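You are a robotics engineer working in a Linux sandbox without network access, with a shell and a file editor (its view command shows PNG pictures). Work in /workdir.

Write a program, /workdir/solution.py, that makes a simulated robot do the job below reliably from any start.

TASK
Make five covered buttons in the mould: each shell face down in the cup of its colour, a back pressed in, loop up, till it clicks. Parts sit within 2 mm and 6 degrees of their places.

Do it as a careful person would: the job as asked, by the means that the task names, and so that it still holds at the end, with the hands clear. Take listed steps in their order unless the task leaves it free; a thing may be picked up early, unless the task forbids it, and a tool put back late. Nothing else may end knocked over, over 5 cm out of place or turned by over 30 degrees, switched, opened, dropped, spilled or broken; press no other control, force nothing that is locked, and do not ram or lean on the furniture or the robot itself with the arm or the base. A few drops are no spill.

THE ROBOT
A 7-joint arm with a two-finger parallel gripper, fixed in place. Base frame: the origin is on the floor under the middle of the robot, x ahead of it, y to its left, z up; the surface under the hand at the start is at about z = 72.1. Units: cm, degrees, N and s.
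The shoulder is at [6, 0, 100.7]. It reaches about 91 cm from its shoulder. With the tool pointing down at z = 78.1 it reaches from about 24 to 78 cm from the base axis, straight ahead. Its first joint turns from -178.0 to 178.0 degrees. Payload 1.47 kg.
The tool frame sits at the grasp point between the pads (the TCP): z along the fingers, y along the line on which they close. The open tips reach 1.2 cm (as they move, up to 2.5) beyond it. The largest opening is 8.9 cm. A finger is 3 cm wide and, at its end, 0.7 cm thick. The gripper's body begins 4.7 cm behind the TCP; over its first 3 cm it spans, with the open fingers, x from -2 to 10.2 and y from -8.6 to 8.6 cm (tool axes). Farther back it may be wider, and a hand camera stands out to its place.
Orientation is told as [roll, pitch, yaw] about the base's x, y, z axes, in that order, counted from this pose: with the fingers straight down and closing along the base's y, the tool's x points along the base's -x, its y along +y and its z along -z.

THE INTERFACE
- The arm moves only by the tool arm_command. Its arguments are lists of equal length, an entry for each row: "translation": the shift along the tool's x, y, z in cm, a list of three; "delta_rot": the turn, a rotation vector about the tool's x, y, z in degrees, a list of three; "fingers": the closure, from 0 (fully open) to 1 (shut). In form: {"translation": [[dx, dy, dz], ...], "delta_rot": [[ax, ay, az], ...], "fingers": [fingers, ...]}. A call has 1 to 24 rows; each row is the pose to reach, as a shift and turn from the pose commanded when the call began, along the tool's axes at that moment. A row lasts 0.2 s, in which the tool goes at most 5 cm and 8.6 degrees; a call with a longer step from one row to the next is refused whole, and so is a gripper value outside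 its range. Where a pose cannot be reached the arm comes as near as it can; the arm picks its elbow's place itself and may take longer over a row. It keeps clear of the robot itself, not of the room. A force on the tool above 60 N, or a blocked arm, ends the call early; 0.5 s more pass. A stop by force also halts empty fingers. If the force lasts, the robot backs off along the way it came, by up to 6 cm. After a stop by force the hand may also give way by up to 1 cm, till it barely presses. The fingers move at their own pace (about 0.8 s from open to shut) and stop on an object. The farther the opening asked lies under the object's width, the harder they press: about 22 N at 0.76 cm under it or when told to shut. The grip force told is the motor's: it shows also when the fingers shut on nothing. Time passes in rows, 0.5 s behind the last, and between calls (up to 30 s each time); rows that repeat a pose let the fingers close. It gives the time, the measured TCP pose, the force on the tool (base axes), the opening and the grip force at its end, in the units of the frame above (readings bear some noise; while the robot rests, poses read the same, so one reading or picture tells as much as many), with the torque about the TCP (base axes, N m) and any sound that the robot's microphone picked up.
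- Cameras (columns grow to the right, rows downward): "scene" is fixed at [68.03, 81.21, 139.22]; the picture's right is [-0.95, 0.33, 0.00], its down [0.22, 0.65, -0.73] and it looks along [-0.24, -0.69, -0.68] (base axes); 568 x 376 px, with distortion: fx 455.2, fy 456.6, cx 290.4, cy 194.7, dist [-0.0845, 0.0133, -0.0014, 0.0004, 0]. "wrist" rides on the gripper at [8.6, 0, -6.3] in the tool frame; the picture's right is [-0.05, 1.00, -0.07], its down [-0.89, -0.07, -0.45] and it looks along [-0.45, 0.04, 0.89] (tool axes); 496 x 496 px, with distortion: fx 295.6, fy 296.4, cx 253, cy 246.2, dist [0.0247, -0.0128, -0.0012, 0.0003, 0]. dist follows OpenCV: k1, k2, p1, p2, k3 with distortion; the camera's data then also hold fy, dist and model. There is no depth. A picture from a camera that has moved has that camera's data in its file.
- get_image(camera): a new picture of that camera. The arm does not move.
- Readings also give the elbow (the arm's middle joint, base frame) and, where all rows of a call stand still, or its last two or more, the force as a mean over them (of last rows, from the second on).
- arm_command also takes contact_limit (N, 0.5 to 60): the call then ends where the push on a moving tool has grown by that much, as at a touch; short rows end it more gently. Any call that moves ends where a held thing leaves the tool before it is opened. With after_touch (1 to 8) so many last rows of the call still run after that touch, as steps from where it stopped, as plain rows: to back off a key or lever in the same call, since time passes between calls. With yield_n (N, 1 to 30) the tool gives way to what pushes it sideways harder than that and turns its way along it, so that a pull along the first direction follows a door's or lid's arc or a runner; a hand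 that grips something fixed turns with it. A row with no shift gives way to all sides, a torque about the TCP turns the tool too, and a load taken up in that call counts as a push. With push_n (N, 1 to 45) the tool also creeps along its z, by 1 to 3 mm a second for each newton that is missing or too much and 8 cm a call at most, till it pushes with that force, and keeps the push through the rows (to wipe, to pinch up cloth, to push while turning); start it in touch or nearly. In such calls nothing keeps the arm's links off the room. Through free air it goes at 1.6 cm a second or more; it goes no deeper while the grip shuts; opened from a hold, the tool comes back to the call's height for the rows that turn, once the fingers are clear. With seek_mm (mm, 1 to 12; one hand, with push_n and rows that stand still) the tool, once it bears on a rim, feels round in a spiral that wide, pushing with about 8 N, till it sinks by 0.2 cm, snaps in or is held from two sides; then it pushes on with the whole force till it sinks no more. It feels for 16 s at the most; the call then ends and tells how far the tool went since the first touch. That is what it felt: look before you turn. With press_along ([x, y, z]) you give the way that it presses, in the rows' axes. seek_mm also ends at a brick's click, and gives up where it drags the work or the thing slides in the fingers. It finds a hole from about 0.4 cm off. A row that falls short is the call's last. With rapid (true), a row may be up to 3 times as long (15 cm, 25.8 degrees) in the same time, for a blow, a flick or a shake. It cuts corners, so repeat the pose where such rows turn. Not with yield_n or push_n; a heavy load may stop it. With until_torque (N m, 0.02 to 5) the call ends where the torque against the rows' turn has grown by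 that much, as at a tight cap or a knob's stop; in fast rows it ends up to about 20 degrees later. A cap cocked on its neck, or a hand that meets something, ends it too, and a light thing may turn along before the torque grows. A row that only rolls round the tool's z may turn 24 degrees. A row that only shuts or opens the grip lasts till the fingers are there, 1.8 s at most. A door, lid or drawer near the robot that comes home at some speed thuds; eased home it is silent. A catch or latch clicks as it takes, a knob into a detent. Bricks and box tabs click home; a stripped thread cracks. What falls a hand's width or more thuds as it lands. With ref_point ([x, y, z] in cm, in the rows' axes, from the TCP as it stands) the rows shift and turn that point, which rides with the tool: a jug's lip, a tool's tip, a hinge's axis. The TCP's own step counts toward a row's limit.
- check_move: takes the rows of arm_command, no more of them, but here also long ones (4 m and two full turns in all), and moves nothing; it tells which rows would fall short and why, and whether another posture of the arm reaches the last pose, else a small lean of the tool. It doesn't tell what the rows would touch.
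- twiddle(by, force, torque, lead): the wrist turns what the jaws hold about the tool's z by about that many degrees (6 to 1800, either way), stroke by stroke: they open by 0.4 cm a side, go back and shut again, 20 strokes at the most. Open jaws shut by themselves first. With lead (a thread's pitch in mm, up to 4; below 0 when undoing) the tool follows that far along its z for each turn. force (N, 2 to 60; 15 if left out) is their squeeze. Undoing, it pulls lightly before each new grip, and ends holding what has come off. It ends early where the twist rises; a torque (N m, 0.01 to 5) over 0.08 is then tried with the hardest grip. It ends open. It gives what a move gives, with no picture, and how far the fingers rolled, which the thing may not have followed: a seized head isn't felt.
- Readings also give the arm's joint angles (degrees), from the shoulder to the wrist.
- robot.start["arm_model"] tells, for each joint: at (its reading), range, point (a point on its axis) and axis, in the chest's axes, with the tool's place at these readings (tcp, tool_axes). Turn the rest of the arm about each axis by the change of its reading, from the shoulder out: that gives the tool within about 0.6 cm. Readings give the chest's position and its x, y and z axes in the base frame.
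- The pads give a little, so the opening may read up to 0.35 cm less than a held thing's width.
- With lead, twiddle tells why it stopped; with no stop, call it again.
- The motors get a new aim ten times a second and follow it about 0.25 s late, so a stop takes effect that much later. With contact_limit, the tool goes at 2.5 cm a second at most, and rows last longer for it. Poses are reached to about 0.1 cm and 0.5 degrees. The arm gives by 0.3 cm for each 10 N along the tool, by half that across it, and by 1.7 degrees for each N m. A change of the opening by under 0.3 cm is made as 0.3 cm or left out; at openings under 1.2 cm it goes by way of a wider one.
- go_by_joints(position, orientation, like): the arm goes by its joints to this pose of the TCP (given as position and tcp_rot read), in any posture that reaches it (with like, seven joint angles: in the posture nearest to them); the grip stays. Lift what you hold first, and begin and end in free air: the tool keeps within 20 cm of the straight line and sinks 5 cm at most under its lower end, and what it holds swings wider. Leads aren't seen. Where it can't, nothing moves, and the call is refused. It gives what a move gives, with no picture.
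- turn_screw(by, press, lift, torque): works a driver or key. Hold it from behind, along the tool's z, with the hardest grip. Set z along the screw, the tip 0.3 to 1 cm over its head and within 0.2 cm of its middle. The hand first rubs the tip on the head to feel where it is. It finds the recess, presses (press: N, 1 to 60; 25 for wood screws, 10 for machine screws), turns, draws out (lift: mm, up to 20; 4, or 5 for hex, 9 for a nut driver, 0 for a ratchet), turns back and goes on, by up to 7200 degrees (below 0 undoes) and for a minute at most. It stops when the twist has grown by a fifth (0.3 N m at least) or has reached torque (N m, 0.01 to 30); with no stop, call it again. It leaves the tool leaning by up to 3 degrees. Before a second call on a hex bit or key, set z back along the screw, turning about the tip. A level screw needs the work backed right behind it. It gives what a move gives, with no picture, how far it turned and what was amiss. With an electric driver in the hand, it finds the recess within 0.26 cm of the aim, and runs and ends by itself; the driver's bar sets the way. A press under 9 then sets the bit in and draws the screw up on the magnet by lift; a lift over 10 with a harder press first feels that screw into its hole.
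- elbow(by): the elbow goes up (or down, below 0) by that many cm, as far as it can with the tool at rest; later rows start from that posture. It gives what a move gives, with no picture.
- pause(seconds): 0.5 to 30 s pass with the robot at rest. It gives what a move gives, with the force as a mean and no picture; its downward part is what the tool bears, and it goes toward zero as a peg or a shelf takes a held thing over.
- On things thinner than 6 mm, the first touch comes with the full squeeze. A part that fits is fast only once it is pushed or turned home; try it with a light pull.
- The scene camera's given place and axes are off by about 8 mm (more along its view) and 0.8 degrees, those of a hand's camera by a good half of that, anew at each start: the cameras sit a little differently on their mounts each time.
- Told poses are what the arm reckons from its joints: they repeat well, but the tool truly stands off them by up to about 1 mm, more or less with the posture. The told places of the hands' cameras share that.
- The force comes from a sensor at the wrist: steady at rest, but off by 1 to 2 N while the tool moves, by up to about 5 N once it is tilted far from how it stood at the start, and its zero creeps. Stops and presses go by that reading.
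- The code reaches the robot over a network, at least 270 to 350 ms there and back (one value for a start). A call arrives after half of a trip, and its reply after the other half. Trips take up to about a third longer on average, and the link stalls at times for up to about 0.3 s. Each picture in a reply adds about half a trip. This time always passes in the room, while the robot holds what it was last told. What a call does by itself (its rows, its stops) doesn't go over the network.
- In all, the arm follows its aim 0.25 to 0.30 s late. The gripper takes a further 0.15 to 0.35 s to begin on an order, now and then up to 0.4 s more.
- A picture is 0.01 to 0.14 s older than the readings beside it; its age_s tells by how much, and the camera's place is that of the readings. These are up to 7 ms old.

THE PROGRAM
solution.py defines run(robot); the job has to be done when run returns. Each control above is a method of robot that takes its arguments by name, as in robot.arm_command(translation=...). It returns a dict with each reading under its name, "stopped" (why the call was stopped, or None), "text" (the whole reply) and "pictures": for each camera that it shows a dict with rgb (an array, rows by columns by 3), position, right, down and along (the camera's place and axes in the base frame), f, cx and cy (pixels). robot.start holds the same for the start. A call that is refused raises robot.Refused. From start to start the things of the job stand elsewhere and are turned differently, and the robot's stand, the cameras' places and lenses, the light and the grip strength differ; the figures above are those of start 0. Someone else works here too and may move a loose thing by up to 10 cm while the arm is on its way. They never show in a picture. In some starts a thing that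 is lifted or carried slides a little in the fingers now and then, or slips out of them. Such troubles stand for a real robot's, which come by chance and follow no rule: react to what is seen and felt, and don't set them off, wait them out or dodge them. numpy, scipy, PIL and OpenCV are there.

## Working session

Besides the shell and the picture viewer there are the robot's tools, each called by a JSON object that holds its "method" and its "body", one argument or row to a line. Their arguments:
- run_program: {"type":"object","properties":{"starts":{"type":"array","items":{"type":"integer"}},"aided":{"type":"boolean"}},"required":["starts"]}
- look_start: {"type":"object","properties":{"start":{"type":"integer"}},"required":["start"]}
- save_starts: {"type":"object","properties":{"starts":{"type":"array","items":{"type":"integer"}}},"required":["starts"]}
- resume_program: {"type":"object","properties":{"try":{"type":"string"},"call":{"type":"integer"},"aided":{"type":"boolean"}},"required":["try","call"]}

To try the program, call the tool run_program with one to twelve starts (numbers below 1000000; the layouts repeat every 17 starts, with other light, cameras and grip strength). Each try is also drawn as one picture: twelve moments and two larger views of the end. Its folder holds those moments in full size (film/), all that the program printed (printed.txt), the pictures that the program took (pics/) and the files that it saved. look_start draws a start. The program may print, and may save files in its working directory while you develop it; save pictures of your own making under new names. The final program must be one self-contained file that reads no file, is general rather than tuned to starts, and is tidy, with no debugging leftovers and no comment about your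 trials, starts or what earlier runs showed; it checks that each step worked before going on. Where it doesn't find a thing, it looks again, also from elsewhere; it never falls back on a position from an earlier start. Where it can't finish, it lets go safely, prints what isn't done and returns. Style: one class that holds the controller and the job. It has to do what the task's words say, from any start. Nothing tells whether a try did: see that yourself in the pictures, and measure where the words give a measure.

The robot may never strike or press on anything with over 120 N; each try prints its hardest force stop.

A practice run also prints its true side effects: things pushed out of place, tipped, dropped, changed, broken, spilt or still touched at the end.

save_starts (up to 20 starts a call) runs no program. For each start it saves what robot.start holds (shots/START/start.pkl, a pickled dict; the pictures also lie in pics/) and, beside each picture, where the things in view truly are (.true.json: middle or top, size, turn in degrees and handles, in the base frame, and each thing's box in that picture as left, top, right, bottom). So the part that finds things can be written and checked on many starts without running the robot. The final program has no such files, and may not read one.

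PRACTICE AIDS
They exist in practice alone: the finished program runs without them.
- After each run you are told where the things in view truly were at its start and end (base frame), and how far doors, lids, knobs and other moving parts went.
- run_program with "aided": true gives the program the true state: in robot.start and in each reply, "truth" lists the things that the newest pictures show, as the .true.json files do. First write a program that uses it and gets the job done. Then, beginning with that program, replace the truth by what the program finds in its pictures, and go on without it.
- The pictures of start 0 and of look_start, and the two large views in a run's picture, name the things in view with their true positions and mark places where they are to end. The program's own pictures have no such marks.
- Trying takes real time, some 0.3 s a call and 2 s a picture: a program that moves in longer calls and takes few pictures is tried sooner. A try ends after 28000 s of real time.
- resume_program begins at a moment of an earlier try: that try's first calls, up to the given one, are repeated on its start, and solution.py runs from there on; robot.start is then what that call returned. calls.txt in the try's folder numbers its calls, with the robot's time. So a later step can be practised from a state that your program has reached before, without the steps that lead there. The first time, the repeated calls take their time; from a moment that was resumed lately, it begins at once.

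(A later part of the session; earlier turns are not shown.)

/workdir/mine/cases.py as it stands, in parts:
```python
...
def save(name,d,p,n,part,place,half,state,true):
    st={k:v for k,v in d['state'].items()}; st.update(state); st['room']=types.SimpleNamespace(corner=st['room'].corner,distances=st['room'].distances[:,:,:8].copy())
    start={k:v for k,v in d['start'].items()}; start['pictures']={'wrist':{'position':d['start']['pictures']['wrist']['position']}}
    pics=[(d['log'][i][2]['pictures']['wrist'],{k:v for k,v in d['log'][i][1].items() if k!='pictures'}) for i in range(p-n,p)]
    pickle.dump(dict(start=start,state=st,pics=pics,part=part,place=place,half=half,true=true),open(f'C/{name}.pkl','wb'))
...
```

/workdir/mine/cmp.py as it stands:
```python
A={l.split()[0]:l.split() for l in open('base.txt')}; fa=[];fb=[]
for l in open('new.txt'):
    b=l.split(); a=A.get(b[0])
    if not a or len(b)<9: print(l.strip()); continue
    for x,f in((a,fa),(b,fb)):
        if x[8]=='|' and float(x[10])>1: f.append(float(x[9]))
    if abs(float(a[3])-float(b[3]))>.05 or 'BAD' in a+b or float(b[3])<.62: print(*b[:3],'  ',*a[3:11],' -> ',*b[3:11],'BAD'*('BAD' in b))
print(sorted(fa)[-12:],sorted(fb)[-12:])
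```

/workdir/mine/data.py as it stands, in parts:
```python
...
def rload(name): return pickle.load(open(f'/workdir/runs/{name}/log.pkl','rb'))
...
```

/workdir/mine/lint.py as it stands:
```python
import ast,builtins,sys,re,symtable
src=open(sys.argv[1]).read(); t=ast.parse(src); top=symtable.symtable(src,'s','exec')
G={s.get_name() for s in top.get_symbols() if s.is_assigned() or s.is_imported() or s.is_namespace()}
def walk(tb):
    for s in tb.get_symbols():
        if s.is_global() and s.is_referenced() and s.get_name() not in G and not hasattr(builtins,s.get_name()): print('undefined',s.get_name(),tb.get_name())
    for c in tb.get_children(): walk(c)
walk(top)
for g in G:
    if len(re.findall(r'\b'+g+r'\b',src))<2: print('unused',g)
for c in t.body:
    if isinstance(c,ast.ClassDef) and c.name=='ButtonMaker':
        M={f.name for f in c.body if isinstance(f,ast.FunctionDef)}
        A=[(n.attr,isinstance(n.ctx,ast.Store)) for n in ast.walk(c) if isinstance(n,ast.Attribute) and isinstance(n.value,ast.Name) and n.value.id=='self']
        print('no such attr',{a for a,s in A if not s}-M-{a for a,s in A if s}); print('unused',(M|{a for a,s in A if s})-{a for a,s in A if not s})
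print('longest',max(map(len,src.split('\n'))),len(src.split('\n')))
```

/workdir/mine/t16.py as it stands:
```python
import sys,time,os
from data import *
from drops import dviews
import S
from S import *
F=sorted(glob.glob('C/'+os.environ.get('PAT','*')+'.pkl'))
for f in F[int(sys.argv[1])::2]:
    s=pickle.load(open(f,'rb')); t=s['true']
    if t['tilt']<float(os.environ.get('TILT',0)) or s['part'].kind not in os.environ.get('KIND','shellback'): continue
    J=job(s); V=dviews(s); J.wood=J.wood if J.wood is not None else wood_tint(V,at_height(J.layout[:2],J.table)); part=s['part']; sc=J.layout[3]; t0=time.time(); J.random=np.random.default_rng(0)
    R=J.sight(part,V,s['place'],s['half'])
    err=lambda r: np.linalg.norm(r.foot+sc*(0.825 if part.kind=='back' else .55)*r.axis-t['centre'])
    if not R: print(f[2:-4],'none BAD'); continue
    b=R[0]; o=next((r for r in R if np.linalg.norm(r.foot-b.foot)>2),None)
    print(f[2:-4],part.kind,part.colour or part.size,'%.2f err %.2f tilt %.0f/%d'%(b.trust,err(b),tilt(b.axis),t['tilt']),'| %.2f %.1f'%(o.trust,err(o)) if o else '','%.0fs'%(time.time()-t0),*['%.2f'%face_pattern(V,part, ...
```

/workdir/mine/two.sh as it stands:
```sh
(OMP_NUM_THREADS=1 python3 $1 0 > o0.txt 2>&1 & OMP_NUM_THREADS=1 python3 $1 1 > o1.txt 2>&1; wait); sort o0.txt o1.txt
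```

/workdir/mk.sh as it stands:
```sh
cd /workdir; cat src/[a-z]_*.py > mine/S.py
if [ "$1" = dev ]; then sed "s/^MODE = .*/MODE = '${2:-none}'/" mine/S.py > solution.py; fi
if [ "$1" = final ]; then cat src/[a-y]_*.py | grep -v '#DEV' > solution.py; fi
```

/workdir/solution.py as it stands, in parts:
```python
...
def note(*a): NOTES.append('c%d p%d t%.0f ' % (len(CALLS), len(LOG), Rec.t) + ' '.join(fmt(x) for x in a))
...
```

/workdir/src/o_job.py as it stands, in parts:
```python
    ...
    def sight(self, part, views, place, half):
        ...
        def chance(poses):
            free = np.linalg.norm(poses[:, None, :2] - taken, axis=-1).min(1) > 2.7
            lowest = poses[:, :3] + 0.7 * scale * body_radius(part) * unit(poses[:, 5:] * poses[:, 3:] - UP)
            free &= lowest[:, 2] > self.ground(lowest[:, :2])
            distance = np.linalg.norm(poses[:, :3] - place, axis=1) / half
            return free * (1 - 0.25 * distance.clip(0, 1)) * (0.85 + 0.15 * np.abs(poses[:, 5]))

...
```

```bash
cd /workdir && grep -nE "DROP|sight|TROUBLE|GIVE|plan|grip " runs/028_start101/notes.txt | cut -c1-220 | sed -n '/DROP back/,$p' | head -70; cat mine/zoom.py | head -30
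```

```text
78:c144 p39 t341 DROP back large 2 3.97 6.50 0.00
79:c145 p39 t343 TROUBLE dropped on purpose None
80:c153 p43 t355 sight 4291 [[[50.64 48.54 1.76] 21.67 0.62] [[50.64 48.54 1.78] 21.26 0.56] [[50.66 48.53 1.63] 20.54 0.46]]
82:c153 p43 t355 plan True [50.90 48.53 75.72 -44.99 0.00] shift -0.35 lift 0.40 hold 0.47 False
83:c157 p43 t375 grip 0.53 0.38 [-0.21 0.00 1.14] 25.90
86:c172 p47 t402 sight 2785 [[[58.14 35.49 -0.03] 0.51 0.89] [[58.14 35.49 -0.04] 0.18 0.88] [[52.80 47.41 1.30] 71.95 0.45]]
89:c172 p47 t402 plan False [32.44 40.01 73.53 -86.52 0.00] shift 0.00 lift 0.00 hold 0.48 True
93:c175 p48 t412 plan False [32.45 40.01 73.53 -86.51 0.00] shift 0.00 lift 0.00 hold 0.48 True
94:c178 p48 t420 grip 2.90 2.92 [-0.01 0.07 0.65] 23.00
95:c181 p48 t425 DROP shell small 3 3.58 6.50 0.00
96:c182 p48 t427 TROUBLE dropped on purpose None
97:c191 p52 t440 sight 3693 [[[43.34 42.25 1.73] 32.14 0.63] [[42.69 42.22 2.01] 32.95 0.31] [[41.29 44.98 2.08] 22.32 0.30]]
99:c191 p52 t440 plan False [43.97 41.66 75.64 -76.30 40.00] shift 1.05 lift 0.06 hold 0.31 False
100:c195 p52 t464 grip 2.97 2.92 [-1.32 -0.21 0.19] 23.00
103:c210 p56 t489 sight 3854 [[[35.72 37.54 -0.09] 1.51 0.76] [[35.89 37.46 0.12] 26.16 0.66] [[35.60 37.59 0.91] 63.13 0.30]]
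106:c210 p56 t489 plan False [35.72 37.54 73.53 -146.61 0.00] shift 0.00 lift 0.00 hold 0.48 True
109:c212 p57 t505 plan False [35.73 37.49 73.53 -146.56 0.00] shift 0.00 lift 0.00 hold 0.48 True
110:c215 p57 t513 grip 2.84 2.92 [0.01 -0.11 0.54] 27.30
118:c223 p59 t528 plan False [45.39 32.90 73.53 -144.85 0.00] shift 0.00 lift 0.00 hold 0.48 True
121:c225 p60 t531 plan False [45.48 32.86 73.53 -144.75 0.00] shift 0.00 lift 0.00 hold 0.48 True
122:c228 p60 t539 grip 2.90 2.92 [-0.01 0.00 0.61] 22.70
123:c231 p60 t544 DROP shell small 4 3.90 6.50 0.00
124:c232 p60 t546 TROUBLE dropped on purpose None
125:c241 p64 t558 sight 3501 [[[44.39 38.40 0.58] 34.10 0.73] [[44.07 37.85 0.45] 44.88 0.46] [[43.93 38.10 0.78] 29.01 0.41]]
127:c241 p64 t558 plan False [43.69 37.44 73.47 9.03 5.00] shift -0.70 lift 0.00 hold 0.70 False
128:c245 p64 t581 grip 2.90 2.92 [1.16 0.04 0.13] 22.10
131:c260 p68 t609 sight 3414 [[[39.55 36.08 -0.06] 2.02 0.68] [[39.62 35.95 0.14] 20.77 0.56] [[46.32 41.74 2.61] 173.93 0.32]]
134:c260 p68 t609 plan False [39.55 36.08 73.53 -147.05 0.00] shift 0.00 lift 0.00 hold 0.48 True
137:c262 p69 t624 plan False [39.59 36.04 73.53 -146.99 0.00] shift 0.00 lift 0.00 hold 0.48 True
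138:c265 p69 t632 grip 2.90 2.92 [0.03 -0.02 0.60] 27.50
146:c273 p71 t646 plan True [58.14 35.49 73.67 -51.22 0.00] shift 0.00 lift 0.00 hold 0.88 True
149:c275 p72 t652 plan True [58.17 35.40 73.67 -50.14 0.00] shift 0.00 lift 0.00 hold 0.88 True
150:c278 p72 t659 grip 0.53 0.38 [0.01 0.10 0.82] 25.60
151:c281 p72 t666 DROP back large 0 0.66 6.50 0.00
152:c282 p72 t668 TROUBLE dropped on purpose None
153:c291 p76 t681 sight 4599 [[[42.96 52.02 2.87] 9.65 0.62] [[41.87 54.02 0.74] 12.04 0.29] [[50.80 48.31 1.78] 65.38 0.24]]
155:c291 p76 t681 plan True [42.69 52.05 76.56 -49.81 0.00] shift 0.00 lift 0.04 hold 0.84 False
156:c295 p76 t698 grip 0.53 0.38 [0.23 0.01 0.75] 26.30
159:c310 p80 t726 sight 3490 [[[31.13 51.86 -0.11] 0.79 0.68] [[31.14 51.86 -0.10] 2.75 0.68] [[41.05 54.15 1.48] 77.30 0.19]]
162:c310 p80 t726 plan True [42.06 27.88 73.67 -24.69 0.00] shift 0.00 lift 0.00 hold 0.88 True
165:c312 p81 t737 plan True [42.11 27.86 73.67 -24.63 0.00] shift 0.00 lift 0.00 hold 0.88 True
166:c315 p81 t744 grip 0.53 0.38 [0.02 0.03 0.73] 26.60
180:c330 p82 t772 plan True [18.34 56.79 73.67 -27.72 0.00] shift 0.00 lift 0.00 hold 0.88 True
183:c332 p83 t776 plan True [18.33 56.80 73.67 -37.73 0.00] shift 0.00 lift 0.00 hold 0.88 True
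184:c336 p83 t785 grip 0.53 0.38 [0.07 -0.01 0.75] 26.30
185:c339 p83 t791 DROP back large 1 3.59 6.50 0.00
186:c340 p83 t793 TROUBLE dropped on purpose None
187:c348 p87 t805 sight 4166 [[[46.54 51.58 1.35] 65.62 0.30] [[45.72 52.03 1.65] 64.09 0.29] [[46.24 51.95 1.04] 65.88 0.29]]
188:c356 p91 t824 sight 3773 [[[45.92 51.81 2.09] 68.17 0.41] [[46.57 51.39 1.97] 68.90 0.39] [[46.96 51.02 2.10] 67.25 0.35]]
189:c380 p102 t867 sight 6589 [[[52.30 44.39 2.52] 19.25 0.47] [[47.46 47.88 2.51] 15.66 0.45] [[47.90 50.22 2.05] 61.17 0.31]]
190:c388 p106 t896 sight 4324 [[[46.55 51.49 1.83] 68.02 0.40] [[46.68 51.37 1.89] 67.96 0.38] [[47.15 50.90 2.12] 67.49 0.36]]
192:c397 p110 t915 sight 4127 [[[46.46 51.55 1.63] 68.47 0.40] [[46.74 51.24 1.86] 66.52 0.39] [[46.18 51.71 1.72] 67.42 0.35]]
193:c405 p114 t934 sight 3688 [[[46.54 51.43 2.04] 69.00 0.38] [[48.07 50.32 2.18] 71.06 0.37] [[45.74 52.08 1.87] 71.14 0.34]]
194:c413 p118 t951 sight 4066 [[[46.35 51.60 1.71] 68.00 0.37] [[44.60 50.31 3.21] 48.77 0.34] [[46.39 51.57 1.67] 67.32 0.32]]
195:c413 p118 t951 GIVE UP
196:c413 p118 t951 TROUBLE given up None
199:c413 p118 t951 plan True [31.13 51.86 73.67 -50.12 0.00] shift 0.00 lift 0.00 hold 0.88 True
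202:c415 p119 t962 plan True [31.20 51.86 73.67 -49.07 0.00] shift 0.00 lift 0.00 hold 0.88 True
203:c418 p119 t970 grip 0.53 0.38 [0.06 -0.01 0.74] 26.90
218:c434 p120 t1003 plan True [38.53 57.58 73.82 -145.40 -15.00] shift 0.00 lift 0.12 hold 0.76 False
221:c436 p121 t1008 plan True [38.51 57.68 73.82 -147.46 -15.00] shift 0.00 lift 0.12 hold 0.76 False
222:c440 p121 t1016 grip 0.53 0.38 [0.50 0.03 0.82] 26.40
226:c447 p121 t1030 plan True [31.52 51.86 73.67 -129.81 0.00] shift 0.00 lift 0.00 hold 0.88 True
229:c449 p122 t1033 plan True [31.60 51.87 73.67 -129.71 0.00] shift 0.00 lift 0.00 hold 0.88 True
230:c452 p122 t1040 grip 0.53 0.38 [-0.01 -0.06 0.75] 26.90
242:c465 p123 t1063 plan True [62.16 23.95 73.67 -89.08 0.00] shift 0.00 lift 0.00 hold 0.88 True
245:c467 p124 t1067 plan True [62.17 24.04 73.67 -90.15 0.00] shift 0.00 lift 0.00 hold 0.88 True
246:c470 p124 t1075 grip 0.53 0.38 [0.01 0.03 0.75] 26.50
247:c473 p124 t1081 DROP back small 4 3.45 6.50 0.00
248:c474 p124 t1083 TROUBLE dropped on purpose None
import sys
from data import *
import S
d=rload(sys.argv[1]); P=np.array([float(x) for x in sys.argv[2].split(',')]); P[2]+=d['state']['table']
V=rviews(d,[int(x) for x in sys.argv[3:]]); out=[]
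for v in V:
    p=S.project(v,P); r=int(5*v.focal[0]/np.linalg.norm(v.place-P))
    im=cv2.getRectSubPix(v.rgb[:,:,::-1].astype(np.uint8),(2*r,2*r),tuple(map(float,p))); im=cv2.resize(im,(320,320),interpolation=cv2.INTER_CUBIC); cv2.putText(im,str(v.n),(3,14),0,.5,(0,255,255),1); out.append(im)
while len(out)%4: out.append(out[0]*0)
cv2.imwrite('s.png',np.vstack([np.hstack(out[i:i+4]) for i in range(0,len(out),4)]))
for t in V[0].truth or []:
    if np.linalg.norm(np.array(t.get('centre',t.get('middle',[0,0,0])))-P)<4: print(t)
```

```bash
cd /workdir/mine && python3 zoom.py 028_start101 44.5,50.4,3 84 85 86 87 88 89 90 91 2>&1 | cut -c1-400
```

```text
{'name': 'red button shell', 'centre': [42.2, 51.6, 75.1], 'size': [3.8, 3.8, 1.1], 'yaw': -178.0, 'tilt': 0, 'foot_top_z': [74.6, 75.7]}
{'name': 'green button shell', 'centre': [47.1, 48.1, 75.1], 'size': [3.8, 3.8, 1.1], 'yaw': 124.0, 'tilt': 0, 'foot_top_z': [74.6, 75.7]}
{'name': 'large button back', 'centre': [42.2, 51.6, 76.0], 'size': [3.3, 3.3, 1.7], 'yaw': 30.0, 'tilt': 0, 'foot_top_z': [75.2, 76.9]}
{'name': 'large button back', 'centre': [44.5, 50.4, 76.4], 'size': [3.3, 3.3, 1.7], 'yaw': 15.0, 'tilt': 11, 'foot_top_z': [75.1, 77.6]}
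```

View /workdir/mine/s.png

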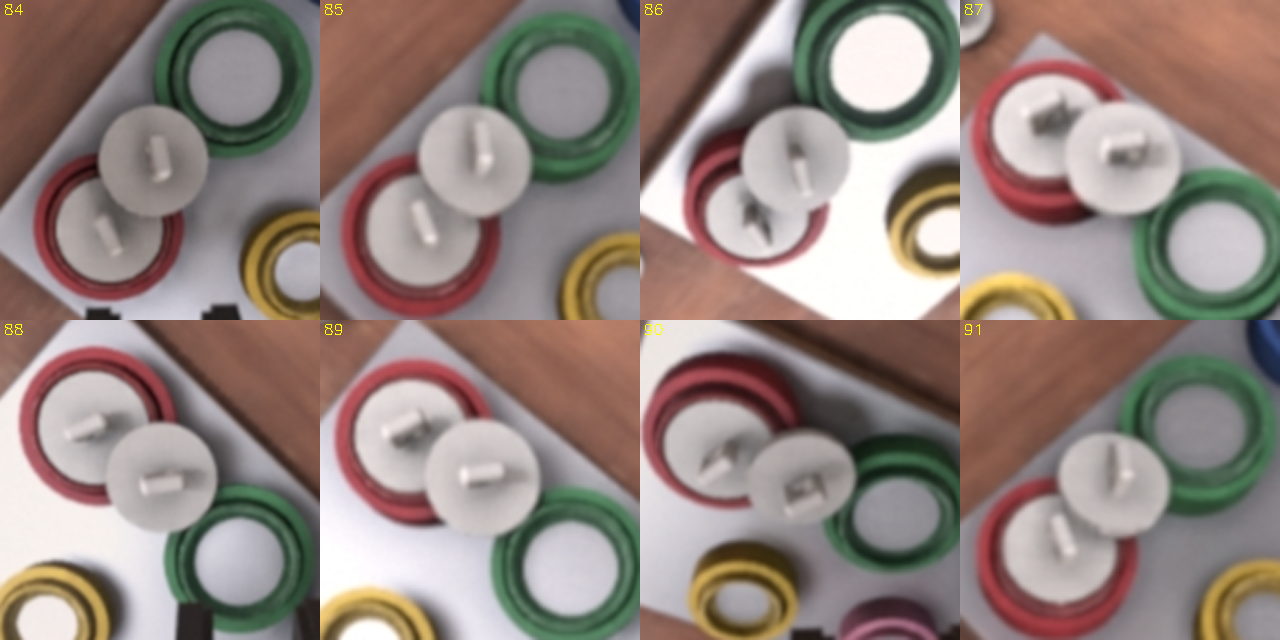

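```bash
cd /workdir && sed -i 's/taken, axis=-1).min(1) > 2.7/taken, axis=-1).min(1) > 2.0/' src/o_job.py && sh mk.sh && cd mine && cp new.txt base.txt && ls C | wc -l && head -c 1500 collect2.py 2>/dev/null; ls *.py | tr '\n' ' '; wc -c collect*.py
```

```text
97
S.py base.py calls.py cases.py cmp.py collect.py common.py data.py drops.py dshow.py ed.py final_v1.py geo.py lint.py m1.py m2.py m3.py m_motion0.py moved.py ok.py pics.py t1.py t10.py t11.py t12.py t13.py t14.py t15.py t16.py t17.py t18.py t19.py t2.py t20.py t21.py t22.py t23.py t24.py t25.py t3.py t4.py t5.py t6.py t7.py t8.py t9.py u1.py u2.py u3.py u4.py u5.py z107.py zoom.py 26175 collect.py
```

```bash
cd /workdir/mine && cat cases.py; cat ok.py
```

```text
"""Builds C/<n>.pkl: one file per sight case, with truth."""
import sys
from data import *
import S,os,types
from drops import dviews
os.makedirs('C',exist_ok=True)
def save(name,d,p,n,part,place,half,state,true):
    st={k:v for k,v in d['state'].items()}; st.update(state); st['room']=types.SimpleNamespace(corner=st['room'].corner,distances=st['room'].distances[:,:,:8].copy())
    start={k:v for k,v in d['start'].items()}; start['pictures']={'wrist':{'position':d['start']['pictures']['wrist']['position']}}
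    pics=[(d['log'][i][2]['pictures']['wrist'],{k:v for k,v in d['log'][i][1].items() if k!='pictures'}) for i in range(p-n,p)]
    pickle.dump(dict(start=start,state=st,pics=pics,part=part,place=place,half=half,true=true),open(f'C/{name}.pkl','wb'))
def truth_of(d,p,n,part,known):
    name=f'{part.colour} button shell' if part.kind=='shell' else f'{part.size} button back'
    T=[t for i in range(p-n,p) for t in d['log'][i][2]['truth'] if t['name']==name and (part.kind=='shell' or all(np.linalg.norm(np.array(t['centre'][:2])-k[:2])>1 for k in known))]
    return T[-1] if T else None
if __name__=='__main__':
    if sys.argv[1]=='old':
        last=None
        for i,s in enumerate(pickle.load(open('D.pkl','rb'))):
            if s['run']!=last: d=rload(s['run']); last=s['run']
            T=s['state']['table']
            parts=[types.SimpleNamespace(foot=np.array([*t['centre'][:2],T]),trust=1) for t in s['others'] if s['kind'] in t['name'] or t['centre'][2]<T+1.5]
            save('a%02d'%i,d,s['p'],4,types.SimpleNamespace(kind=s['kind'],size=s['size'],colour=s['colour']),s['place'],20,dict(seated=set(),clicked=set(),parts=parts),s['true'])
        d=rload('016_start57'); part=types.SimpleNamespace(kind='shell',size='small',colour='pink')
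        for p in (71,75):
            parts=[types.SimpleNamespace(foot=np.array([*t['centre'][:2],72.7]),trust=1) for t in LAY[57%17] if 'back' in t['name'] or 'grey' in t['name']]
            save(f'b{p}',d,p,4,part,np.array([31,31,72.7]),20,dict(seated={0,1,2,3},clicked=set(),parts=parts),truth_of(d,p,4,part,[]))
    else:
        for r in runs(sys.argv[1]):
            d=rload(r)
            for s in d['sights']:
                known=[p.foot for p in s['state']['parts'] if p.trust>.3]+[S.cup_places(s['state']['layout'])[c] for c in s['state']['clicked']]
                t=truth_of(d,s['p'],s['n'],s['part'],known)
                if t and (t['tilt']>30 or s['n']>4): save(f"r{r[:3]}s{r[9:]}p{s['p']}",d,s['p'],s['n'],s['part'],s['place'],s['half'],s['state'],t)
"""Per dev run: troubles and things moved."""
import sys,re
from data import *
for r in runs(sys.argv[1]):
    L=open(f'/workdir/runs/{r}/notes.txt').read().split('\n'); d=rload(r)
    rest=[(l.split()[3][0],float(l.split()[5])) for l in L if ' rest ' in l and 'TROUBLE' not in l]
    print(r,'rests',' '.join('%s%.2f'%x for x in rest),'joints',sum(c[0]=='go_by_joints' for c in d['calls']),'maxF %.0f'%max(np.linalg.norm(c[2].get('wrist_force',0)) for c in d['calls']),'surges',sum(' surge ' in l for l in L),L[-2].split()[-1])
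```

```bash
cd /workdir/mine && cat > add28.py <<'E'
from cases import *
d=rload('028_start101')
for s in d['sights']:
    if s['p'] in (87,91,106):
        t=[t for t in d['log'][s['p']-1][2]['truth'] if t['name']=='large button back' and abs(t['centre'][0]-44.5)<.3][0]
        save(f"x028s101p{s['p']}",d,s['p'],s['n'],s['part'],s['place'],s['half'],s['state'],t)
E
python3 add28.py && sh two.sh t16.py > new.txt; python3 cmp.py
```

```text
a22 shell blue    0.44 err 0.23 tilt 49/56 | 0.23 3.6  ->  0.53 err 0.16 tilt 58/56 | 0.25 3.3 
a25 back large    0.31 err 18.84 tilt 152/90 | 0.30 16.3  ->  0.35 err 16.18 tilt 30/90 | 0.32 18.2 BAD
a28 back small    0.55 err 0.22 tilt 14/25 | 0.33 6.8  ->  0.55 err 0.21 tilt 14/25 | 0.31 9.4 BAD
b71 shell pink    0.58 err 0.27 tilt 101/81 | 0.33 3.5  ->  0.59 err 0.27 tilt 101/81 | 0.33 3.6 BAD
b75 shell pink    0.52 err 0.23 tilt 100/81 | 0.28 3.5  ->  0.52 err 0.23 tilt 100/81 | 0.27 3.6 BAD
r017s60p69 back small    0.32 err 13.19 tilt 51/180 | 0.29 18.9  ->  0.30 err 12.96 tilt 39/180 | 0.28 18.9 BAD
r017s61p47 shell green    0.50 err 0.13 tilt 4/0 | 0.41 22.2  ->  0.51 err 0.11 tilt 3/0 | 0.42 22.2 
w027s102p150 back large    0.98 err 13.26 tilt 2/31 | 0.78 0.2  ->  0.98 err 13.27 tilt 2/31 | 0.79 0.2 BAD
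w027s106p101 back small    0.56 err 0.17 tilt 5/0 | 0.35 9.6  ->  0.56 err 0.18 tilt 5/0 | 0.55 9.8 
w027s106p120 back small    0.49 err 0.48 tilt 31/0 | 0.44 10.4  ->  0.57 err 9.73 tilt 68/0 | 0.55 11.3 BAD
w027s107p121 back small    0.45 err 0.31 tilt 23/0 | 0.43 11.9  ->  0.51 err 0.05 tilt 1/0 | 0.43 12.0 
w027s107p125 back small    0.40 err 10.09 tilt 72/0 | 0.25 9.1  ->  0.45 err 10.94 tilt 106/0 | 0.33 1.0 BAD
w027s107p140 back small    0.35 err 11.94 tilt 13/0 | 0.31 0.5  ->  0.36 err 11.94 tilt 13/0 | 0.31 1.3 BAD
w027s107p144 back small    0.59 err 0.08 tilt 2/0 | 0.27 9.1  ->  0.60 err 0.06 tilt 5/0 | 0.46 10.8 
x028s101p106 back large 0.55 err 0.16 tilt 17/11 | 0.40 3.3 6s 1.78 1.00
x028s101p87 back large 0.61 err 0.09 tilt 11/11 | 0.28 3.4 6s 1.71 1.00
x028s101p91 back large 0.63 err 0.24 tilt 11/11 | 0.37 3.1 5s 1.31 1.00
[0.43, 0.43, 0.43, 0.44, 0.44, 0.46, 0.46, 0.46, 0.48, 0.49, 0.55, 0.56] [0.44, 0.44, 0.44, 0.44, 0.45, 0.46, 0.46, 0.47, 0.48, 0.52, 0.55, 0.55]
```

```bash
cd /workdir && sh mk.sh final && python3 mine/lint.py solution.py; grep -c "note(" solution.py; wc -l solution.py; cp solution.py mine/final_v2.py; rm -rf mine/src_v4; cp -r src mine/src_v4; awk '{ if (length($0)>125) print FILENAME": "FNR": "length($0) }' solution.py; tail -5 solution.py
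```

```text
unused run
no such attr set()
unused {'work', '__init__'}
longest 126 1469
0
1468 solution.py
solution.py: 1120: 126
                print(f"Not done: the {colour} button.")


def run(robot):
    ButtonMaker(robot).work()
```

{"method": "run_program", "body": {
  "starts": [112,113,114,115,116,117,118,119,120,121,122,123]
}}

```text
start 112: the program ran to its end; ended at 464 s after 218 calls; force stops 0; side effects: none; picture: runs/029_start112/film.png
truly, at the start (base frame, cm): red button shell middle [65.4, 21.9, 71.8], turned 179.0 degrees; green button shell middle [27.0, 49.3, 71.8], turned 167.0 degrees; blue button shell middle [28.8, 29.3, 71.8], turned 167.0 degrees; yellow button shell middle [13.2, 45.2, 71.8], turned 4.0 degrees; pink button shell middle [71.1, 31.9, 71.8], turned -121.0 degrees; large button back middle [59.4, 24.3, 72.1], turned -68.0 degrees; large button back middle [38.3, 45.6, 72.1], turned 123.0 degrees; large button back middle [45.7, 13.9, 72.1], turned -30.0 degrees; small button back middle [63.1, 29.7, 72.1], turned 72.0 degrees; small button back middle [62.7, 10.8, 72.1], turned -98.0 degrees
truly, at the end (base frame, cm): red button shell middle [42.1, 35.1, 73.6], turned -164.0 degrees; green button shell middle [47.4, 32.5, 73.6], turned 138.0 degrees; blue button shell middle [52.8, 29.9, 73.6], turned 149.0 degrees; yellow button shell middle [42.3, 28.6, 73.6], turned -37.0 degrees; pink button shell middle [47.5, 26.1, 73.6], turned -132.0 degrees; large button back middle [42.1, 35.1, 74.5], turned -51.0 degrees; large button back middle [47.4, 32.5, 74.5], turned 105.0 degrees; large button back middle [52.8, 29.9, 74.5], turned -18.0 degrees; small button back middle [42.3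, 28.6, 74.5], turned 84.0 degrees; small button back middle [47.5, 26.1, 74.5], turned -76.0 degrees; button mould middle [46.2, 30.0, 72.5], turned -26.0 degrees; lint roller middle [52.1, 44.8, 73.7], turned 117.0 degrees; grey button shell middle [23.9, 36.3, 71.8], turned 166.0 degrees; small green basket middle [80.6, 17.6, 74.3], turned 143.0 degrees

start 113: the program ran to its end; ended at 494 s after 237 calls; force stops 0; side effects: none; picture: runs/029_start113/film.png
truly, at the start (base frame, cm): red button shell middle [34.2, 55.7, 72.1], turned 118.0 degrees; green button shell middle [42.5, 18.2, 72.1], turned 0.0 degrees; blue button shell middle [51.8, 48.5, 72.1], turned 43.0 degrees; yellow button shell middle [50.7, 5.5, 72.1], turned -26.0 degrees; pink button shell middle [48.2, 38.8, 72.1], turned 58.0 degrees; large button back middle [48.0, 18.6, 72.3], turned 103.0 degrees; large button back middle [59.5, 0.0, 72.3], turned 10.0 degrees; large button back middle [70.0, 0.4, 72.3], turned -106.0 degrees; small button back middle [62.5, 7.8, 72.3], turned 78.0 degrees; small button back middle [65.9, 10.4, 72.3], turned -116.0 degrees; button mould middle [56.5, 23.7, 72.7], turned -65.0 degrees; grey button shell middle [34.1, 36.4, 72.1], turned -176.0 degrees; lint roller middle [66.1, 36.2, 82.4], turned 137.0 degrees
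truly, at the end (base frame, cm): red button shell middle [56.5, 30.0, 73.8], turned 30.0 degrees; green button shell middle [59.0, 24.9, 73.8], turned -60.0 degrees; blue button shell middle [61.3, 19.6, 73.8], turned 16.0 degrees; yellow button shell middle [52.8, 25.1, 73.8], turned -4.0 degrees; pink button shell middle [55.1, 19.9, 73.8], turned 38.0 degrees; large button back middle [56.5, 30.0, 74.6], turned 81.0 degrees; large button back middle [59.0, 24.9, 74.6], turned 15.0 degrees; large button back middle [61.3, 19.6, 74.6], turned -88.0 degrees; small button back middle [55.1, 19.9, 74.6], turned 92.0 degrees; small button back middle [52.8, 25.1, 74.6], turned -111.0 degrees; button mould middle [56.5, 23.7, 72.7], turned -65.0 degrees; lint roller middle [66.1, 36.2, 82.4], turned 137.0 degrees; grey button shell middle [34.1, 36.4, 72.1], turned -176.0 degrees; small green basket middle [89.5, 7.4, 74.5], turned 119.0 degrees
Trouble: the part slipped out of the fingers

start 114: the program ran to its end; ended at 511 s after 248 calls; force stops 0; side effects: none; picture: runs/029_start114/film.png
truly, at the start (base frame, cm): red button shell middle [24.0, 45.9, 72.9], turned 65.0 degrees; green button shell middle [22.0, 38.4, 72.9], turned 58.0 degrees; blue button shell middle [33.4, 52.2, 72.9], turned -95.0 degrees; yellow button shell middle [22.5, 67.8, 72.9], turned -51.0 degrees; pink button shell middle [71.7, 18.7, 72.9], turned -145.0 degrees; large button back middle [49.3, 17.3, 73.1], turned -30.0 degrees; large button back middle [61.9, 29.1, 73.1], turned -75.0 degrees; large button back middle [58.3, 21.9, 73.1], turned 123.0 degrees; small button back middle [32.3, 33.6, 73.1], turned 50.0 degrees; small button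 back middle [57.7, 44.7, 73.1], turned -14.0 degrees; button mould middle [43.5, 40.3, 73.5], turned -28.0 degrees
truly, at the end (base frame, cm): red button shell middle [39.8, 45.2, 74.6], turned 49.0 degrees; green button shell middle [44.7, 42.5, 74.6], turned 36.0 degrees; blue button shell middle [49.6, 39.9, 74.6], turned -114.0 degrees; yellow button shell middle [39.7, 39.2, 74.6], turned -81.0 degrees; pink button shell middle [44.7, 36.5, 74.6], turned -111.0 degrees; large button back middle [44.7, 42.5, 75.4], turned -5.0 degrees; large button back middle [39.8, 45.2, 75.4], turned -58.0 degrees; large button back middle [49.6, 39.9, 75.4], turned 144.0 degrees; small button back middle [44.7, 36.5, 75.4], turned 44.0 degrees; small button back middle [39.7, 39.2, 75.4], turned -5.0 degrees; button mould middle [43.5, 40.3, 73.5], turned -28.0 degrees; lint roller middle [48.7, 57.6, 75.0], turned -171.0 degrees; grey button shell middle [16.9, 44.7, 72.9], turned -163.0 degrees; small green basket middle [75.1, 34.5, 75.2], turned 146.0 degrees

start 115: the program ran to its end; ended at 543 s after 258 calls; force stops 0; side effects: none; picture: runs/029_start115/film.png
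truly, at the start (base frame, cm): red button shell middle [61.8, 13.4, 71.7], turned 145.0 degrees; green button shell middle [48.9, 57.5, 71.7], turned 60.0 degrees; blue button shell middle [37.2, 51.4, 71.7], turned -34.0 degrees; yellow button shell middle [74.0, 21.0, 71.7], turned -82.0 degrees; pink button shell middle [63.8, 19.5, 71.7], turned -159.0 degrees; large button back middle [41.0, 39.1, 71.9], turned 42.0 degrees; large button back middle [44.5, 43.4, 71.9], turned -78.0 degrees; large button back middle [43.4, 19.9, 71.9], turned -83.0 degrees; small button back middle [54.6, 54.0, 71.9], turned -113.0 degrees; small button back middle [68.6, 12.0, 71.9], turned 57.0 degrees; grey button shell middle [29.0, 40.2, 71.7], turned 85.0 degrees
truly, at the end (base frame, cm): red button shell middle [48.7, 34.1, 73.5], turned 170.0 degrees; green button shell middle [52.8, 29.7, 73.5], turned 69.0 degrees; blue button shell middle [57.0, 25.3, 73.5], turned -66.0 degrees; yellow button shell middle [46.6, 27.9, 73.5], turned -62.0 degrees; pink button shell middle [50.6, 23.5, 73.5], turned -149.0 degrees; large button back middle [57.0, 25.3, 74.4], turned 21.0 degrees; large button back middle [52.8, 29.7, 74.4], turned -94.0 degrees; large button back middle [48.7, 34.1, 74.4], turned -74.0 degrees; small button back middle [50.6, 23.5, 74.4], turned -121.0 degrees; small button back middle [46.6, 27.9, 74.4], turned 85.0 degrees; button mould middle [50.8, 27.7, 72.4], turned -47.0 degrees; lint roller middle [62.7, 42.1, 73.5], turned 145.0 degrees; grey button shell middle [29.0, 40.2, 71.7], turned 85.0 degrees; small green basket middle [85.4, 7.7, 74.3], turned 157.0 degrees

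start 116: the program ran to its end; ended at 533 s after 259 calls; force stops 0; side effects: none; picture: runs/029_start116/film.png
truly, at the start (base frame, cm): red button shell middle [50.0, 65.2, 73.0], turned -119.0 degrees; green button shell middle [30.8, 52.6, 73.0], turned 109.0 degrees; blue button shell middle [20.5, 54.9, 73.0], turned -142.0 degrees; yellow button shell middle [32.1, 67.7, 73.0], turned -46.0 degrees; pink button shell middle [43.4, 17.9, 73.0], turned 80.0 degrees; large button back middle [56.4, 40.0, 73.2], turned -139.0 degrees; large button back middle [49.9, 25.3, 73.2], turned -116.0 degrees; large button back middle [34.1, 29.4, 73.2], turned -98.0 degrees; small button back middle [27.5, 43.3, 73.2], turned 50.0 degrees; small button back middle [59.1, 8.6, 73.2], turned 71.0 degrees; grey button shell middle [20.0, 47.5, 73.0], turned 95.0 degrees; button mould middle [41.6, 38.2, 73.7], turned -28.0 degrees; lint roller middle [46.4, 54.8, 83.3], turned 178.0 degrees
truly, at the end (base frame, cm): red button shell middle [37.6, 43.4, 74.7], turned -127.0 degrees; green button shell middle [42.9, 40.6, 74.7], turned 90.0 degrees; blue button shell middle [48.0, 37.9, 74.7], turned -174.0 degrees; yellow button shell middle [37.5, 37.0, 74.7], turned -56.0 degrees; pink button shell middle [42.7, 34.2, 74.7], turned 97.0 degrees; large button back middle [42.9, 40.6, 75.6], turned -137.0 degrees; large button back middle [48.0, 37.9, 75.6], turned -108.0 degrees; large button back middle [37.6, 43.4, 75.6], turned -88.0 degrees; small button back middle [37.5, 37.0, 75.6], turned 37.0 degrees; small button back middle [42.7, 34.2, 75.6], turned 106.0 degrees; button mould middle [41.6, 38.2, 73.7], turned -28.0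 degrees; lint roller middle [46.4, 54.8, 83.3], turned 178.0 degrees; grey button shell middle [20.0, 47.5, 73.0], turned 95.0 degrees; small green basket middle [72.9, 26.5, 75.6], turned 169.0 degrees
Trouble: the fingers missed the part
Trouble: the part did not come to rest on its seat

start 117: the program ran to its end; ended at 455 s after 219 calls; force stops 0; side effects: none; picture: runs/029_start117/film.png
truly, at the start (base frame, cm): red button shell middle [61.7, 21.5, 72.4], turned -34.0 degrees; green button shell middle [35.5, 34.1, 72.4], turned -46.0 degrees; blue button shell middle [38.1, 39.7, 72.4], turned 163.0 degrees; yellow button shell middle [66.5, 16.8, 72.4], turned 152.0 degrees; pink button shell middle [44.7, 15.7, 72.4], turned -28.0 degrees; large button back middle [64.2, 26.7, 72.7], turned 73.0 degrees; large button back middle [40.7, 20.4, 72.7], turned -33.0 degrees; large button back middle [33.9, 26.3, 72.7], turned -42.0 degrees; small button back middle [28.6, 51.8, 72.7], turned -92.0 degrees; small button back middle [35.9, 46.1, 72.7], turned -177.0 degrees; button mould middle [50.1, 30.9, 73.1], turned -26.0 degrees
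truly, at the end (base frame, cm): red button shell middle [45.9, 36.2, 74.2], turned 2.0 degrees; green button shell middle [51.5, 33.5, 74.2], turned 15.0 degrees; blue button shell middle [57.0, 30.8, 74.2], turned 144.0 degrees; yellow button shell middle [45.9, 29.5, 74.2], turned 172.0 degrees; pink button shell middle [51.6, 26.8, 74.2], turned -20.0 degrees; large button back middle [45.9, 36.2, 75.2], turned 73.0 degrees; large button back middle [57.0, 30.8, 75.2], turned -34.0 degrees; large button back middle [51.5, 33.5, 75.2], turned -109.0 degrees; small button back middle [51.6, 26.8, 75.2], turned -119.0 degrees; small button back middle [45.9, 29.5, 75.2], turned 162.0 degrees; button mould middle [50.1, 30.9, 73.1], turned -26.0 degrees; lint roller middle [48.3, 45.8, 74.5], turned 141.0 degrees; grey button shell middle [24.9, 37.6, 72.4], turned 87.0 degrees; small green basket middle [86.7, 14.3, 74.8], turned 92.0 degrees

start 118: the program ran to its end; ended at 499 s after 242 calls; force stops 0; side effects: none; picture: runs/029_start118/film.png
truly, at the start (base frame, cm): red button shell middle [31.4, 53.7, 73.3], turned -126.0 degrees; green button shell middle [62.8, 50.9, 73.3], turned 163.0 degrees; blue button shell middle [60.7, 34.5, 73.3], turned -153.0 degrees; yellow button shell middle [32.3, 39.9, 73.3], turned 107.0 degrees; pink button shell middle [45.3, 32.8, 73.3], turned 27.0 degrees; large button back middle [41.9, 27.8, 73.6], turned 13.0 degrees; large button back middle [51.7, 32.2, 73.6], turned -12.0 degrees; large button back middle [18.2, 56.7, 73.6], turned 40.0 degrees; small button back middle [62.0, 24.0, 73.6], turned -66.0 degrees; small button back middle [38.4, 57.3, 73.6], turned -86.0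 degrees; grey button shell middle [20.9, 51.2, 73.3], turned 96.0 degrees; lint roller middle [40.9, 66.0, 84.0], turned 157.0 degrees; button mould middle [45.5, 45.8, 74.0], turned -36.0 degrees
truly, at the end (base frame, cm): red button shell middle [42.2, 51.6, 75.1], turned -138.0 degrees; green button shell middle [47.1, 48.2, 75.1], turned 141.0 degrees; blue button shell middle [52.0, 44.7, 75.1], turned -142.0 degrees; yellow button shell middle [41.2, 45.2, 75.1], turned 102.0 degrees; pink button shell middle [46.1, 41.7, 75.1], turned 33.0 degrees; large button back middle [47.1, 48.2, 76.0], turned 26.0 degrees; large button back middle [42.2, 51.6, 76.0], turned 7.0 degrees; large button back middle [52.0, 44.7, 76.0], turned 8.0 degrees; small button back middle [46.1, 41.7, 76.0], turned -43.0 degrees; small button back middle [41.2, 45.2, 76.0], turned -69.0 degrees; button mould middle [45.5, 45.8, 74.0], turned -36.0 degrees; lint roller middle [40.9, 66.0, 84.0], turned 157.0 degrees; grey button shell middle [20.9, 51.2, 73.3], turned 96.0 degrees; small green basket middle [79.6, 35.9, 76.0], turned 100.0 degrees

start 119: the program ran to its end; ended at 469 s after 228 calls; force stops 0; side effects: none; picture: runs/029_start119/film.png
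truly, at the start (base frame, cm): red button shell middle [59.7, 2.6, 72.7], turned -14.0 degrees; green button shell middle [51.5, 8.7, 72.7], turned -134.0 degrees; blue button shell middle [46.9, 16.5, 72.7], turned 132.0 degrees; yellow button shell middle [80.0, -2.7, 72.7], turned -27.0 degrees; pink button shell middle [42.5, 39.3, 72.7], turned 126.0 degrees; large button back middle [51.1, 48.0, 72.9], turned -22.0 degrees; large button back middle [43.2, 30.9, 72.9], turned 33.0 degrees; large button back middle [63.0, -5.6, 72.9], turned 10.0 degrees; small button back middle [66.8, 9.8, 72.9], turned 168.0 degrees; small button back middle [79.4, 21.8, 72.9], turned 168.0 degrees
truly, at the end (base frame, cm): red button shell middle [57.9, 26.8, 74.4], turned 33.0 degrees; green button shell middle [61.8, 22.4, 74.4], turned 103.0 degrees; blue button shell middle [65.7, 18.1, 74.4], turned 130.0 degrees; yellow button shell middle [55.7, 20.8, 74.4], turned -2.0 degrees; pink button shell middle [59.5, 16.4, 74.4], turned 95.0 degrees; large button back middle [61.8, 22.4, 75.3], turned 2.0 degrees; large button back middle [57.9, 26.8, 75.3], turned 2.0 degrees; large button back middle [65.7, 18.1, 75.3], turned 33.0 degrees; small button back middle [55.7, 20.8, 75.3], turned -178.0 degrees; small button back middle [59.5, 16.4, 75.3], turned 155.0 degrees; button mould middle [59.8, 20.6, 73.3], turned -48.0 degrees; lint roller middle [68.3, 35.6, 74.6], turned 87.0 degrees; grey button shell middle [37.0, 33.0, 72.7], turned 117.0 degrees; small green basket middle [92.9, 6.7, 74.9], turned 124.0 degrees

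start 120: the program ran to its end; ended at 602 s after 278 calls; force stops 0; side effects: none; picture: runs/029_start120/film.png
truly, at the start (base frame, cm): red button shell middle [47.6, 10.7, 72.6], turned 171.0 degrees; green button shell middle [56.5, 1.2, 72.6], turned 81.0 degrees; blue button shell middle [45.4, 59.3, 72.6], turned -119.0 degrees; yellow button shell middle [41.3, 18.1, 72.6], turned 121.0 degrees; pink button shell middle [39.6, 59.7, 72.6], turned -16.0 degrees; large button back middle [67.7, 8.4, 72.8], turned -155.0 degrees; large button back middle [36.7, 35.9, 72.8], turned 70.0 degrees; large button back middle [52.0, 5.9, 72.8], turned 21.0 degrees; small button back middle [69.1, 26.6, 72.8], turned 84.0 degrees; small button back middle [44.7, 41.5, 72.8], turned -137.0 degrees; grey button shell middle [30.0, 42.5, 72.6], turned 171.0 degrees
truly, at the end (base frame, cm): red button shell middle [48.7, 35.2, 74.4], turned -162.0 degrees; green button shell middle [52.9, 30.9, 74.4], turned 116.0 degrees; blue button shell middle [57.2, 26.6, 74.4], turned 66.0 degrees; yellow button shell middle [46.6, 29.0, 74.4], turned 129.0 degrees; pink button shell middle [50.8, 24.6, 74.4], turned -10.0 degrees; large button back middle [57.2, 26.6, 75.3], turned -92.0 degrees; large button back middle [48.7, 35.2, 75.3], turned 63.0 degrees; large button back middle [52.9, 30.9, 75.3], turned 48.0 degrees; small button back middle [46.6, 28.9, 75.4], turned 97.0 degrees; small button back middle [50.7, 24.6, 75.4], turned 148.0 degrees; button mould middle [50.9, 28.9, 73.3], turned -46.0 degrees; lint roller middle [56.4, 51.2, 82.7], turned 104.0 degrees; grey button shell middle [30.0, 42.5, 72.6], turned 171.0 degrees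; small green basket middle [82.6, 5.1, 74.8], turned 121.0 degrees

start 121: the program ran to its end; ended at 495 s after 234 calls; force stops 0; side effects: none; picture: runs/029_start121/film.png
truly, at the start (base frame, cm): red button shell middle [30.4, 62.1, 72.9], turned -172.0 degrees; green button shell middle [33.3, 39.5, 72.9], turned -120.0 degrees; blue button shell middle [42.9, 34.0, 72.9], turned 101.0 degrees; yellow button shell middle [10.8, 54.7, 72.9], turned -172.0 degrees; pink button shell middle [24.8, 63.5, 72.9], turned 115.0 degrees; large button back middle [63.3, 31.9, 73.2], turned 66.0 degrees; large button back middle [65.7, 50.9, 73.2], turned 147.0 degrees; large button back middle [36.1, 76.1, 73.2], turned -72.0 degrees; small button back middle [59.8, 46.5, 73.2], turned -62.0 degrees; small button back middle [26.6, 43.2, 73.2], turned -64.0 degrees
truly, at the end (base frame, cm): red button shell middle [40.3, 52.4, 74.6], turned 177.0 degrees; green button shell middle [45.3, 49.8, 74.6], turned -124.0 degrees; blue button shell middle [50.4, 47.2, 74.6], turned 106.0 degrees; yellow button shell middle [40.3, 46.2, 74.6], turned 157.0 degrees; pink button shell middle [45.4, 43.6, 74.6], turned 89.0 degrees; large button back middle [40.3, 52.4, 75.5], turned 94.0 degrees; large button back middle [50.4, 47.2, 75.5], turned 178.0 degrees; large button back middle [45.3, 49.8, 75.5], turned -98.0 degrees; small button back middle [40.3, 46.2, 75.5], turned -47.0 degrees; small button back middle [45.4, 43.6, 75.5], turned -81.0 degrees; button mould middle [44.1, 47.5, 73.6], turned -27.0 degrees; lint roller middle [48.4, 64.4, 74.9], turned 131.0 degrees; grey button shell middle [21.3, 51.6, 72.9], turned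 90.0 degrees

start 122: the program ran to its end; ended at 564 s after 265 calls; force stops 0; side effects: none; picture: runs/029_start122/film.png
truly, at the start (base frame, cm): red button shell middle [24.7, 44.9, 72.6], turned 37.0 degrees; green button shell middle [58.7, 36.6, 72.6], turned -178.0 degrees; blue button shell middle [77.5, 27.9, 72.6], turned 177.0 degrees; yellow button shell middle [46.8, 67.5, 72.6], turned -34.0 degrees; pink button shell middle [34.3, 33.3, 72.6], turned 105.0 degrees; large button back middle [72.5, 25.6, 72.8], turned 135.0 degrees; large button back middle [58.1, 27.4, 72.8], turned 31.0 degrees; large button back middle [61.1, 43.1, 72.8], turned -59.0 degrees; small button back middle [41.4, 30.9, 72.8], turned 157.0 degrees; small button back middle [31.8, 54.1, 72.8], turned -12.0 degrees
truly, at the end (base frame, cm): red button shell middle [40.9, 48.3, 74.3], turned 32.0 degrees; green button shell middle [46.7, 48.0, 74.3], turned 130.0 degrees; blue button shell middle [52.3, 47.7, 74.3], turned -150.0 degrees; yellow button shell middle [43.4, 42.6, 74.3], turned -59.0 degrees; pink button shell middle [49.2, 42.3, 74.3], turned 101.0 degrees; large button back middle [52.3, 47.7, 75.1], turned 125.0 degrees; large button back middle [46.7, 48.0, 75.1], turned 50.0 degrees; large button back middle [40.9, 48.3, 75.1], turned -43.0 degrees; small button back middle [43.4, 42.6, 75.1], turned 162.0 degrees; small button back middle [49.2, 42.3, 75.1], turned -36.0 degrees; button mould middle [46.5, 45.3, 73.2], turned -3.0 degrees; lint roller middle [45.0, 59.8, 82.4], turned 157.0 degrees; grey button shell middle [21.2, 50.8, 72.6], turned 133.0 degrees; small green basket middle [81.9, 41.5, 75.1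], turned 173.0 degrees
Trouble: the fingers missed the part

start 123: the program ran to its end; ended at 457 s after 219 calls; force stops 0; side effects: none; picture: runs/029_start123/film.png
truly, at the start (base frame, cm): red button shell middle [62.6, 15.1, 71.5], turned -77.0 degrees; green button shell middle [39.8, 42.5, 71.5], turned 171.0 degrees; blue button shell middle [32.0, 31.3, 71.5], turned -27.0 degrees; yellow button shell middle [75.2, 7.5, 71.5], turned 128.0 degrees; pink button shell middle [33.5, 54.4, 71.5], turned -11.0 degrees; large button back middle [41.7, 21.2, 71.8], turned 46.0 degrees; large button back middle [32.8, 46.4, 71.8], turned -138.0 degrees; large button back middle [67.4, 30.7, 71.8], turned -146.0 degrees; small button back middle [49.2, 12.5, 71.8], turned 149.0 degrees; small button back middle [31.0, 36.9, 71.8], turned 114.0 degrees; button mould middle [49.6, 31.9, 72.2], turned -23.0 degrees; lint roller middle [56.6, 49.1, 73.8], turned 143.0 degrees; grey button shell middle [25.2, 38.3, 71.5], turned 154.0 degrees; small green basket middle [81.9, 21.5, 73.9], turned 170.0 degrees
truly, at the end (base frame, cm): red button shell middle [45.5, 36.5, 73.2], turned -54.0 degrees; green button shell middle [50.6, 34.3, 73.2], turned 157.0 degrees; blue button shell middle [55.9, 32.2, 73.2], turned -44.0 degrees; yellow button shell middle [45.9, 30.4, 73.2], turned 159.0 degrees; pink button shell middle [51.2, 28.2, 73.2], turned -38.0 degrees; large button back middle [45.5, 36.5, 74.1], turned 67.0 degrees; large button back middle [50.6, 34.3, 74.1], turned -161.0 degrees; large button back middle [55.9, 32.2, 74.1], turned -138.0 degrees; small button back middle [45.9, 30.4, 74.2], turned 170.0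 degrees; small button back middle [51.2, 28.2, 74.1], turned 89.0 degrees; button mould middle [49.6, 31.9, 72.2], turned -23.0 degrees; lint roller middle [56.6, 49.1, 73.8], turned 143.0 degrees; grey button shell middle [25.2, 38.3, 71.5], turned 154.0 degrees; small green basket middle [81.9, 21.5, 73.9], turned 170.0 degrees
```

```bash
cd /workdir && cat mine/z107.py; ls runs/029_start116 runs/029_start116/film; ls runs/029_start116/pics | tail -4; sed -n 1,6p runs/029_start116/calls.txt | cut -c1-300; cat runs/029_start116/printed.txt
```

```text
import json,cv2,numpy as np,sys,glob
sys.path.insert(0,'mine')
import S
run=sys.argv[1]; P=np.array([float(x) for x in sys.argv[2].split(',')]); out=[]
for n in sys.argv[3:]:
    j=json.load(open(f'runs/{run}/pics/{n}_wrist.json')); j['rgb']=cv2.imread(f'runs/{run}/pics/{n}_wrist.png')[:,:,::-1]
    v=S.make_view(j); p=S.project(v,P); r=int(6*v.focal[0]/np.linalg.norm(v.place-P))
    im=cv2.getRectSubPix(v.rgb[:,:,::-1].astype(np.uint8),(2*r,2*r),tuple(map(float,p))); im=cv2.resize(im,(320,320),interpolation=cv2.INTER_CUBIC); cv2.putText(im,n,(3,14),0,.5,(0,255,255),1); out.append(im)
while len(out)%4: out.append(out[0]*0)
cv2.imwrite('mine/s.png',np.vstack([np.hstack(out[i:i+4]) for i in range(0,len(out),4)]))
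runs/029_start116:
calls.txt
film
film.png
pics
printed.txt
solution.py

runs/029_start116/film:
00_0s.png
01_24s.png
02_56s.png
03_87s.png
04_112s.png
05_140s.png
06_176s.png
07_223s.png
08_284s.png
09_355s.png
10_442s.png
11_533s.png
300_wrist.json
300_wrist.png
302_wrist.json
302_wrist.png
1 1.6 s arm_command
2 4.9 s go_by_joints
3 6.4 s arm_command
4 6.7 s get_image
5 8.9 s arm_command
6 9.2 s get_image
Trouble: the fingers missed the part
Trouble: the part did not come to rest on its seat
```

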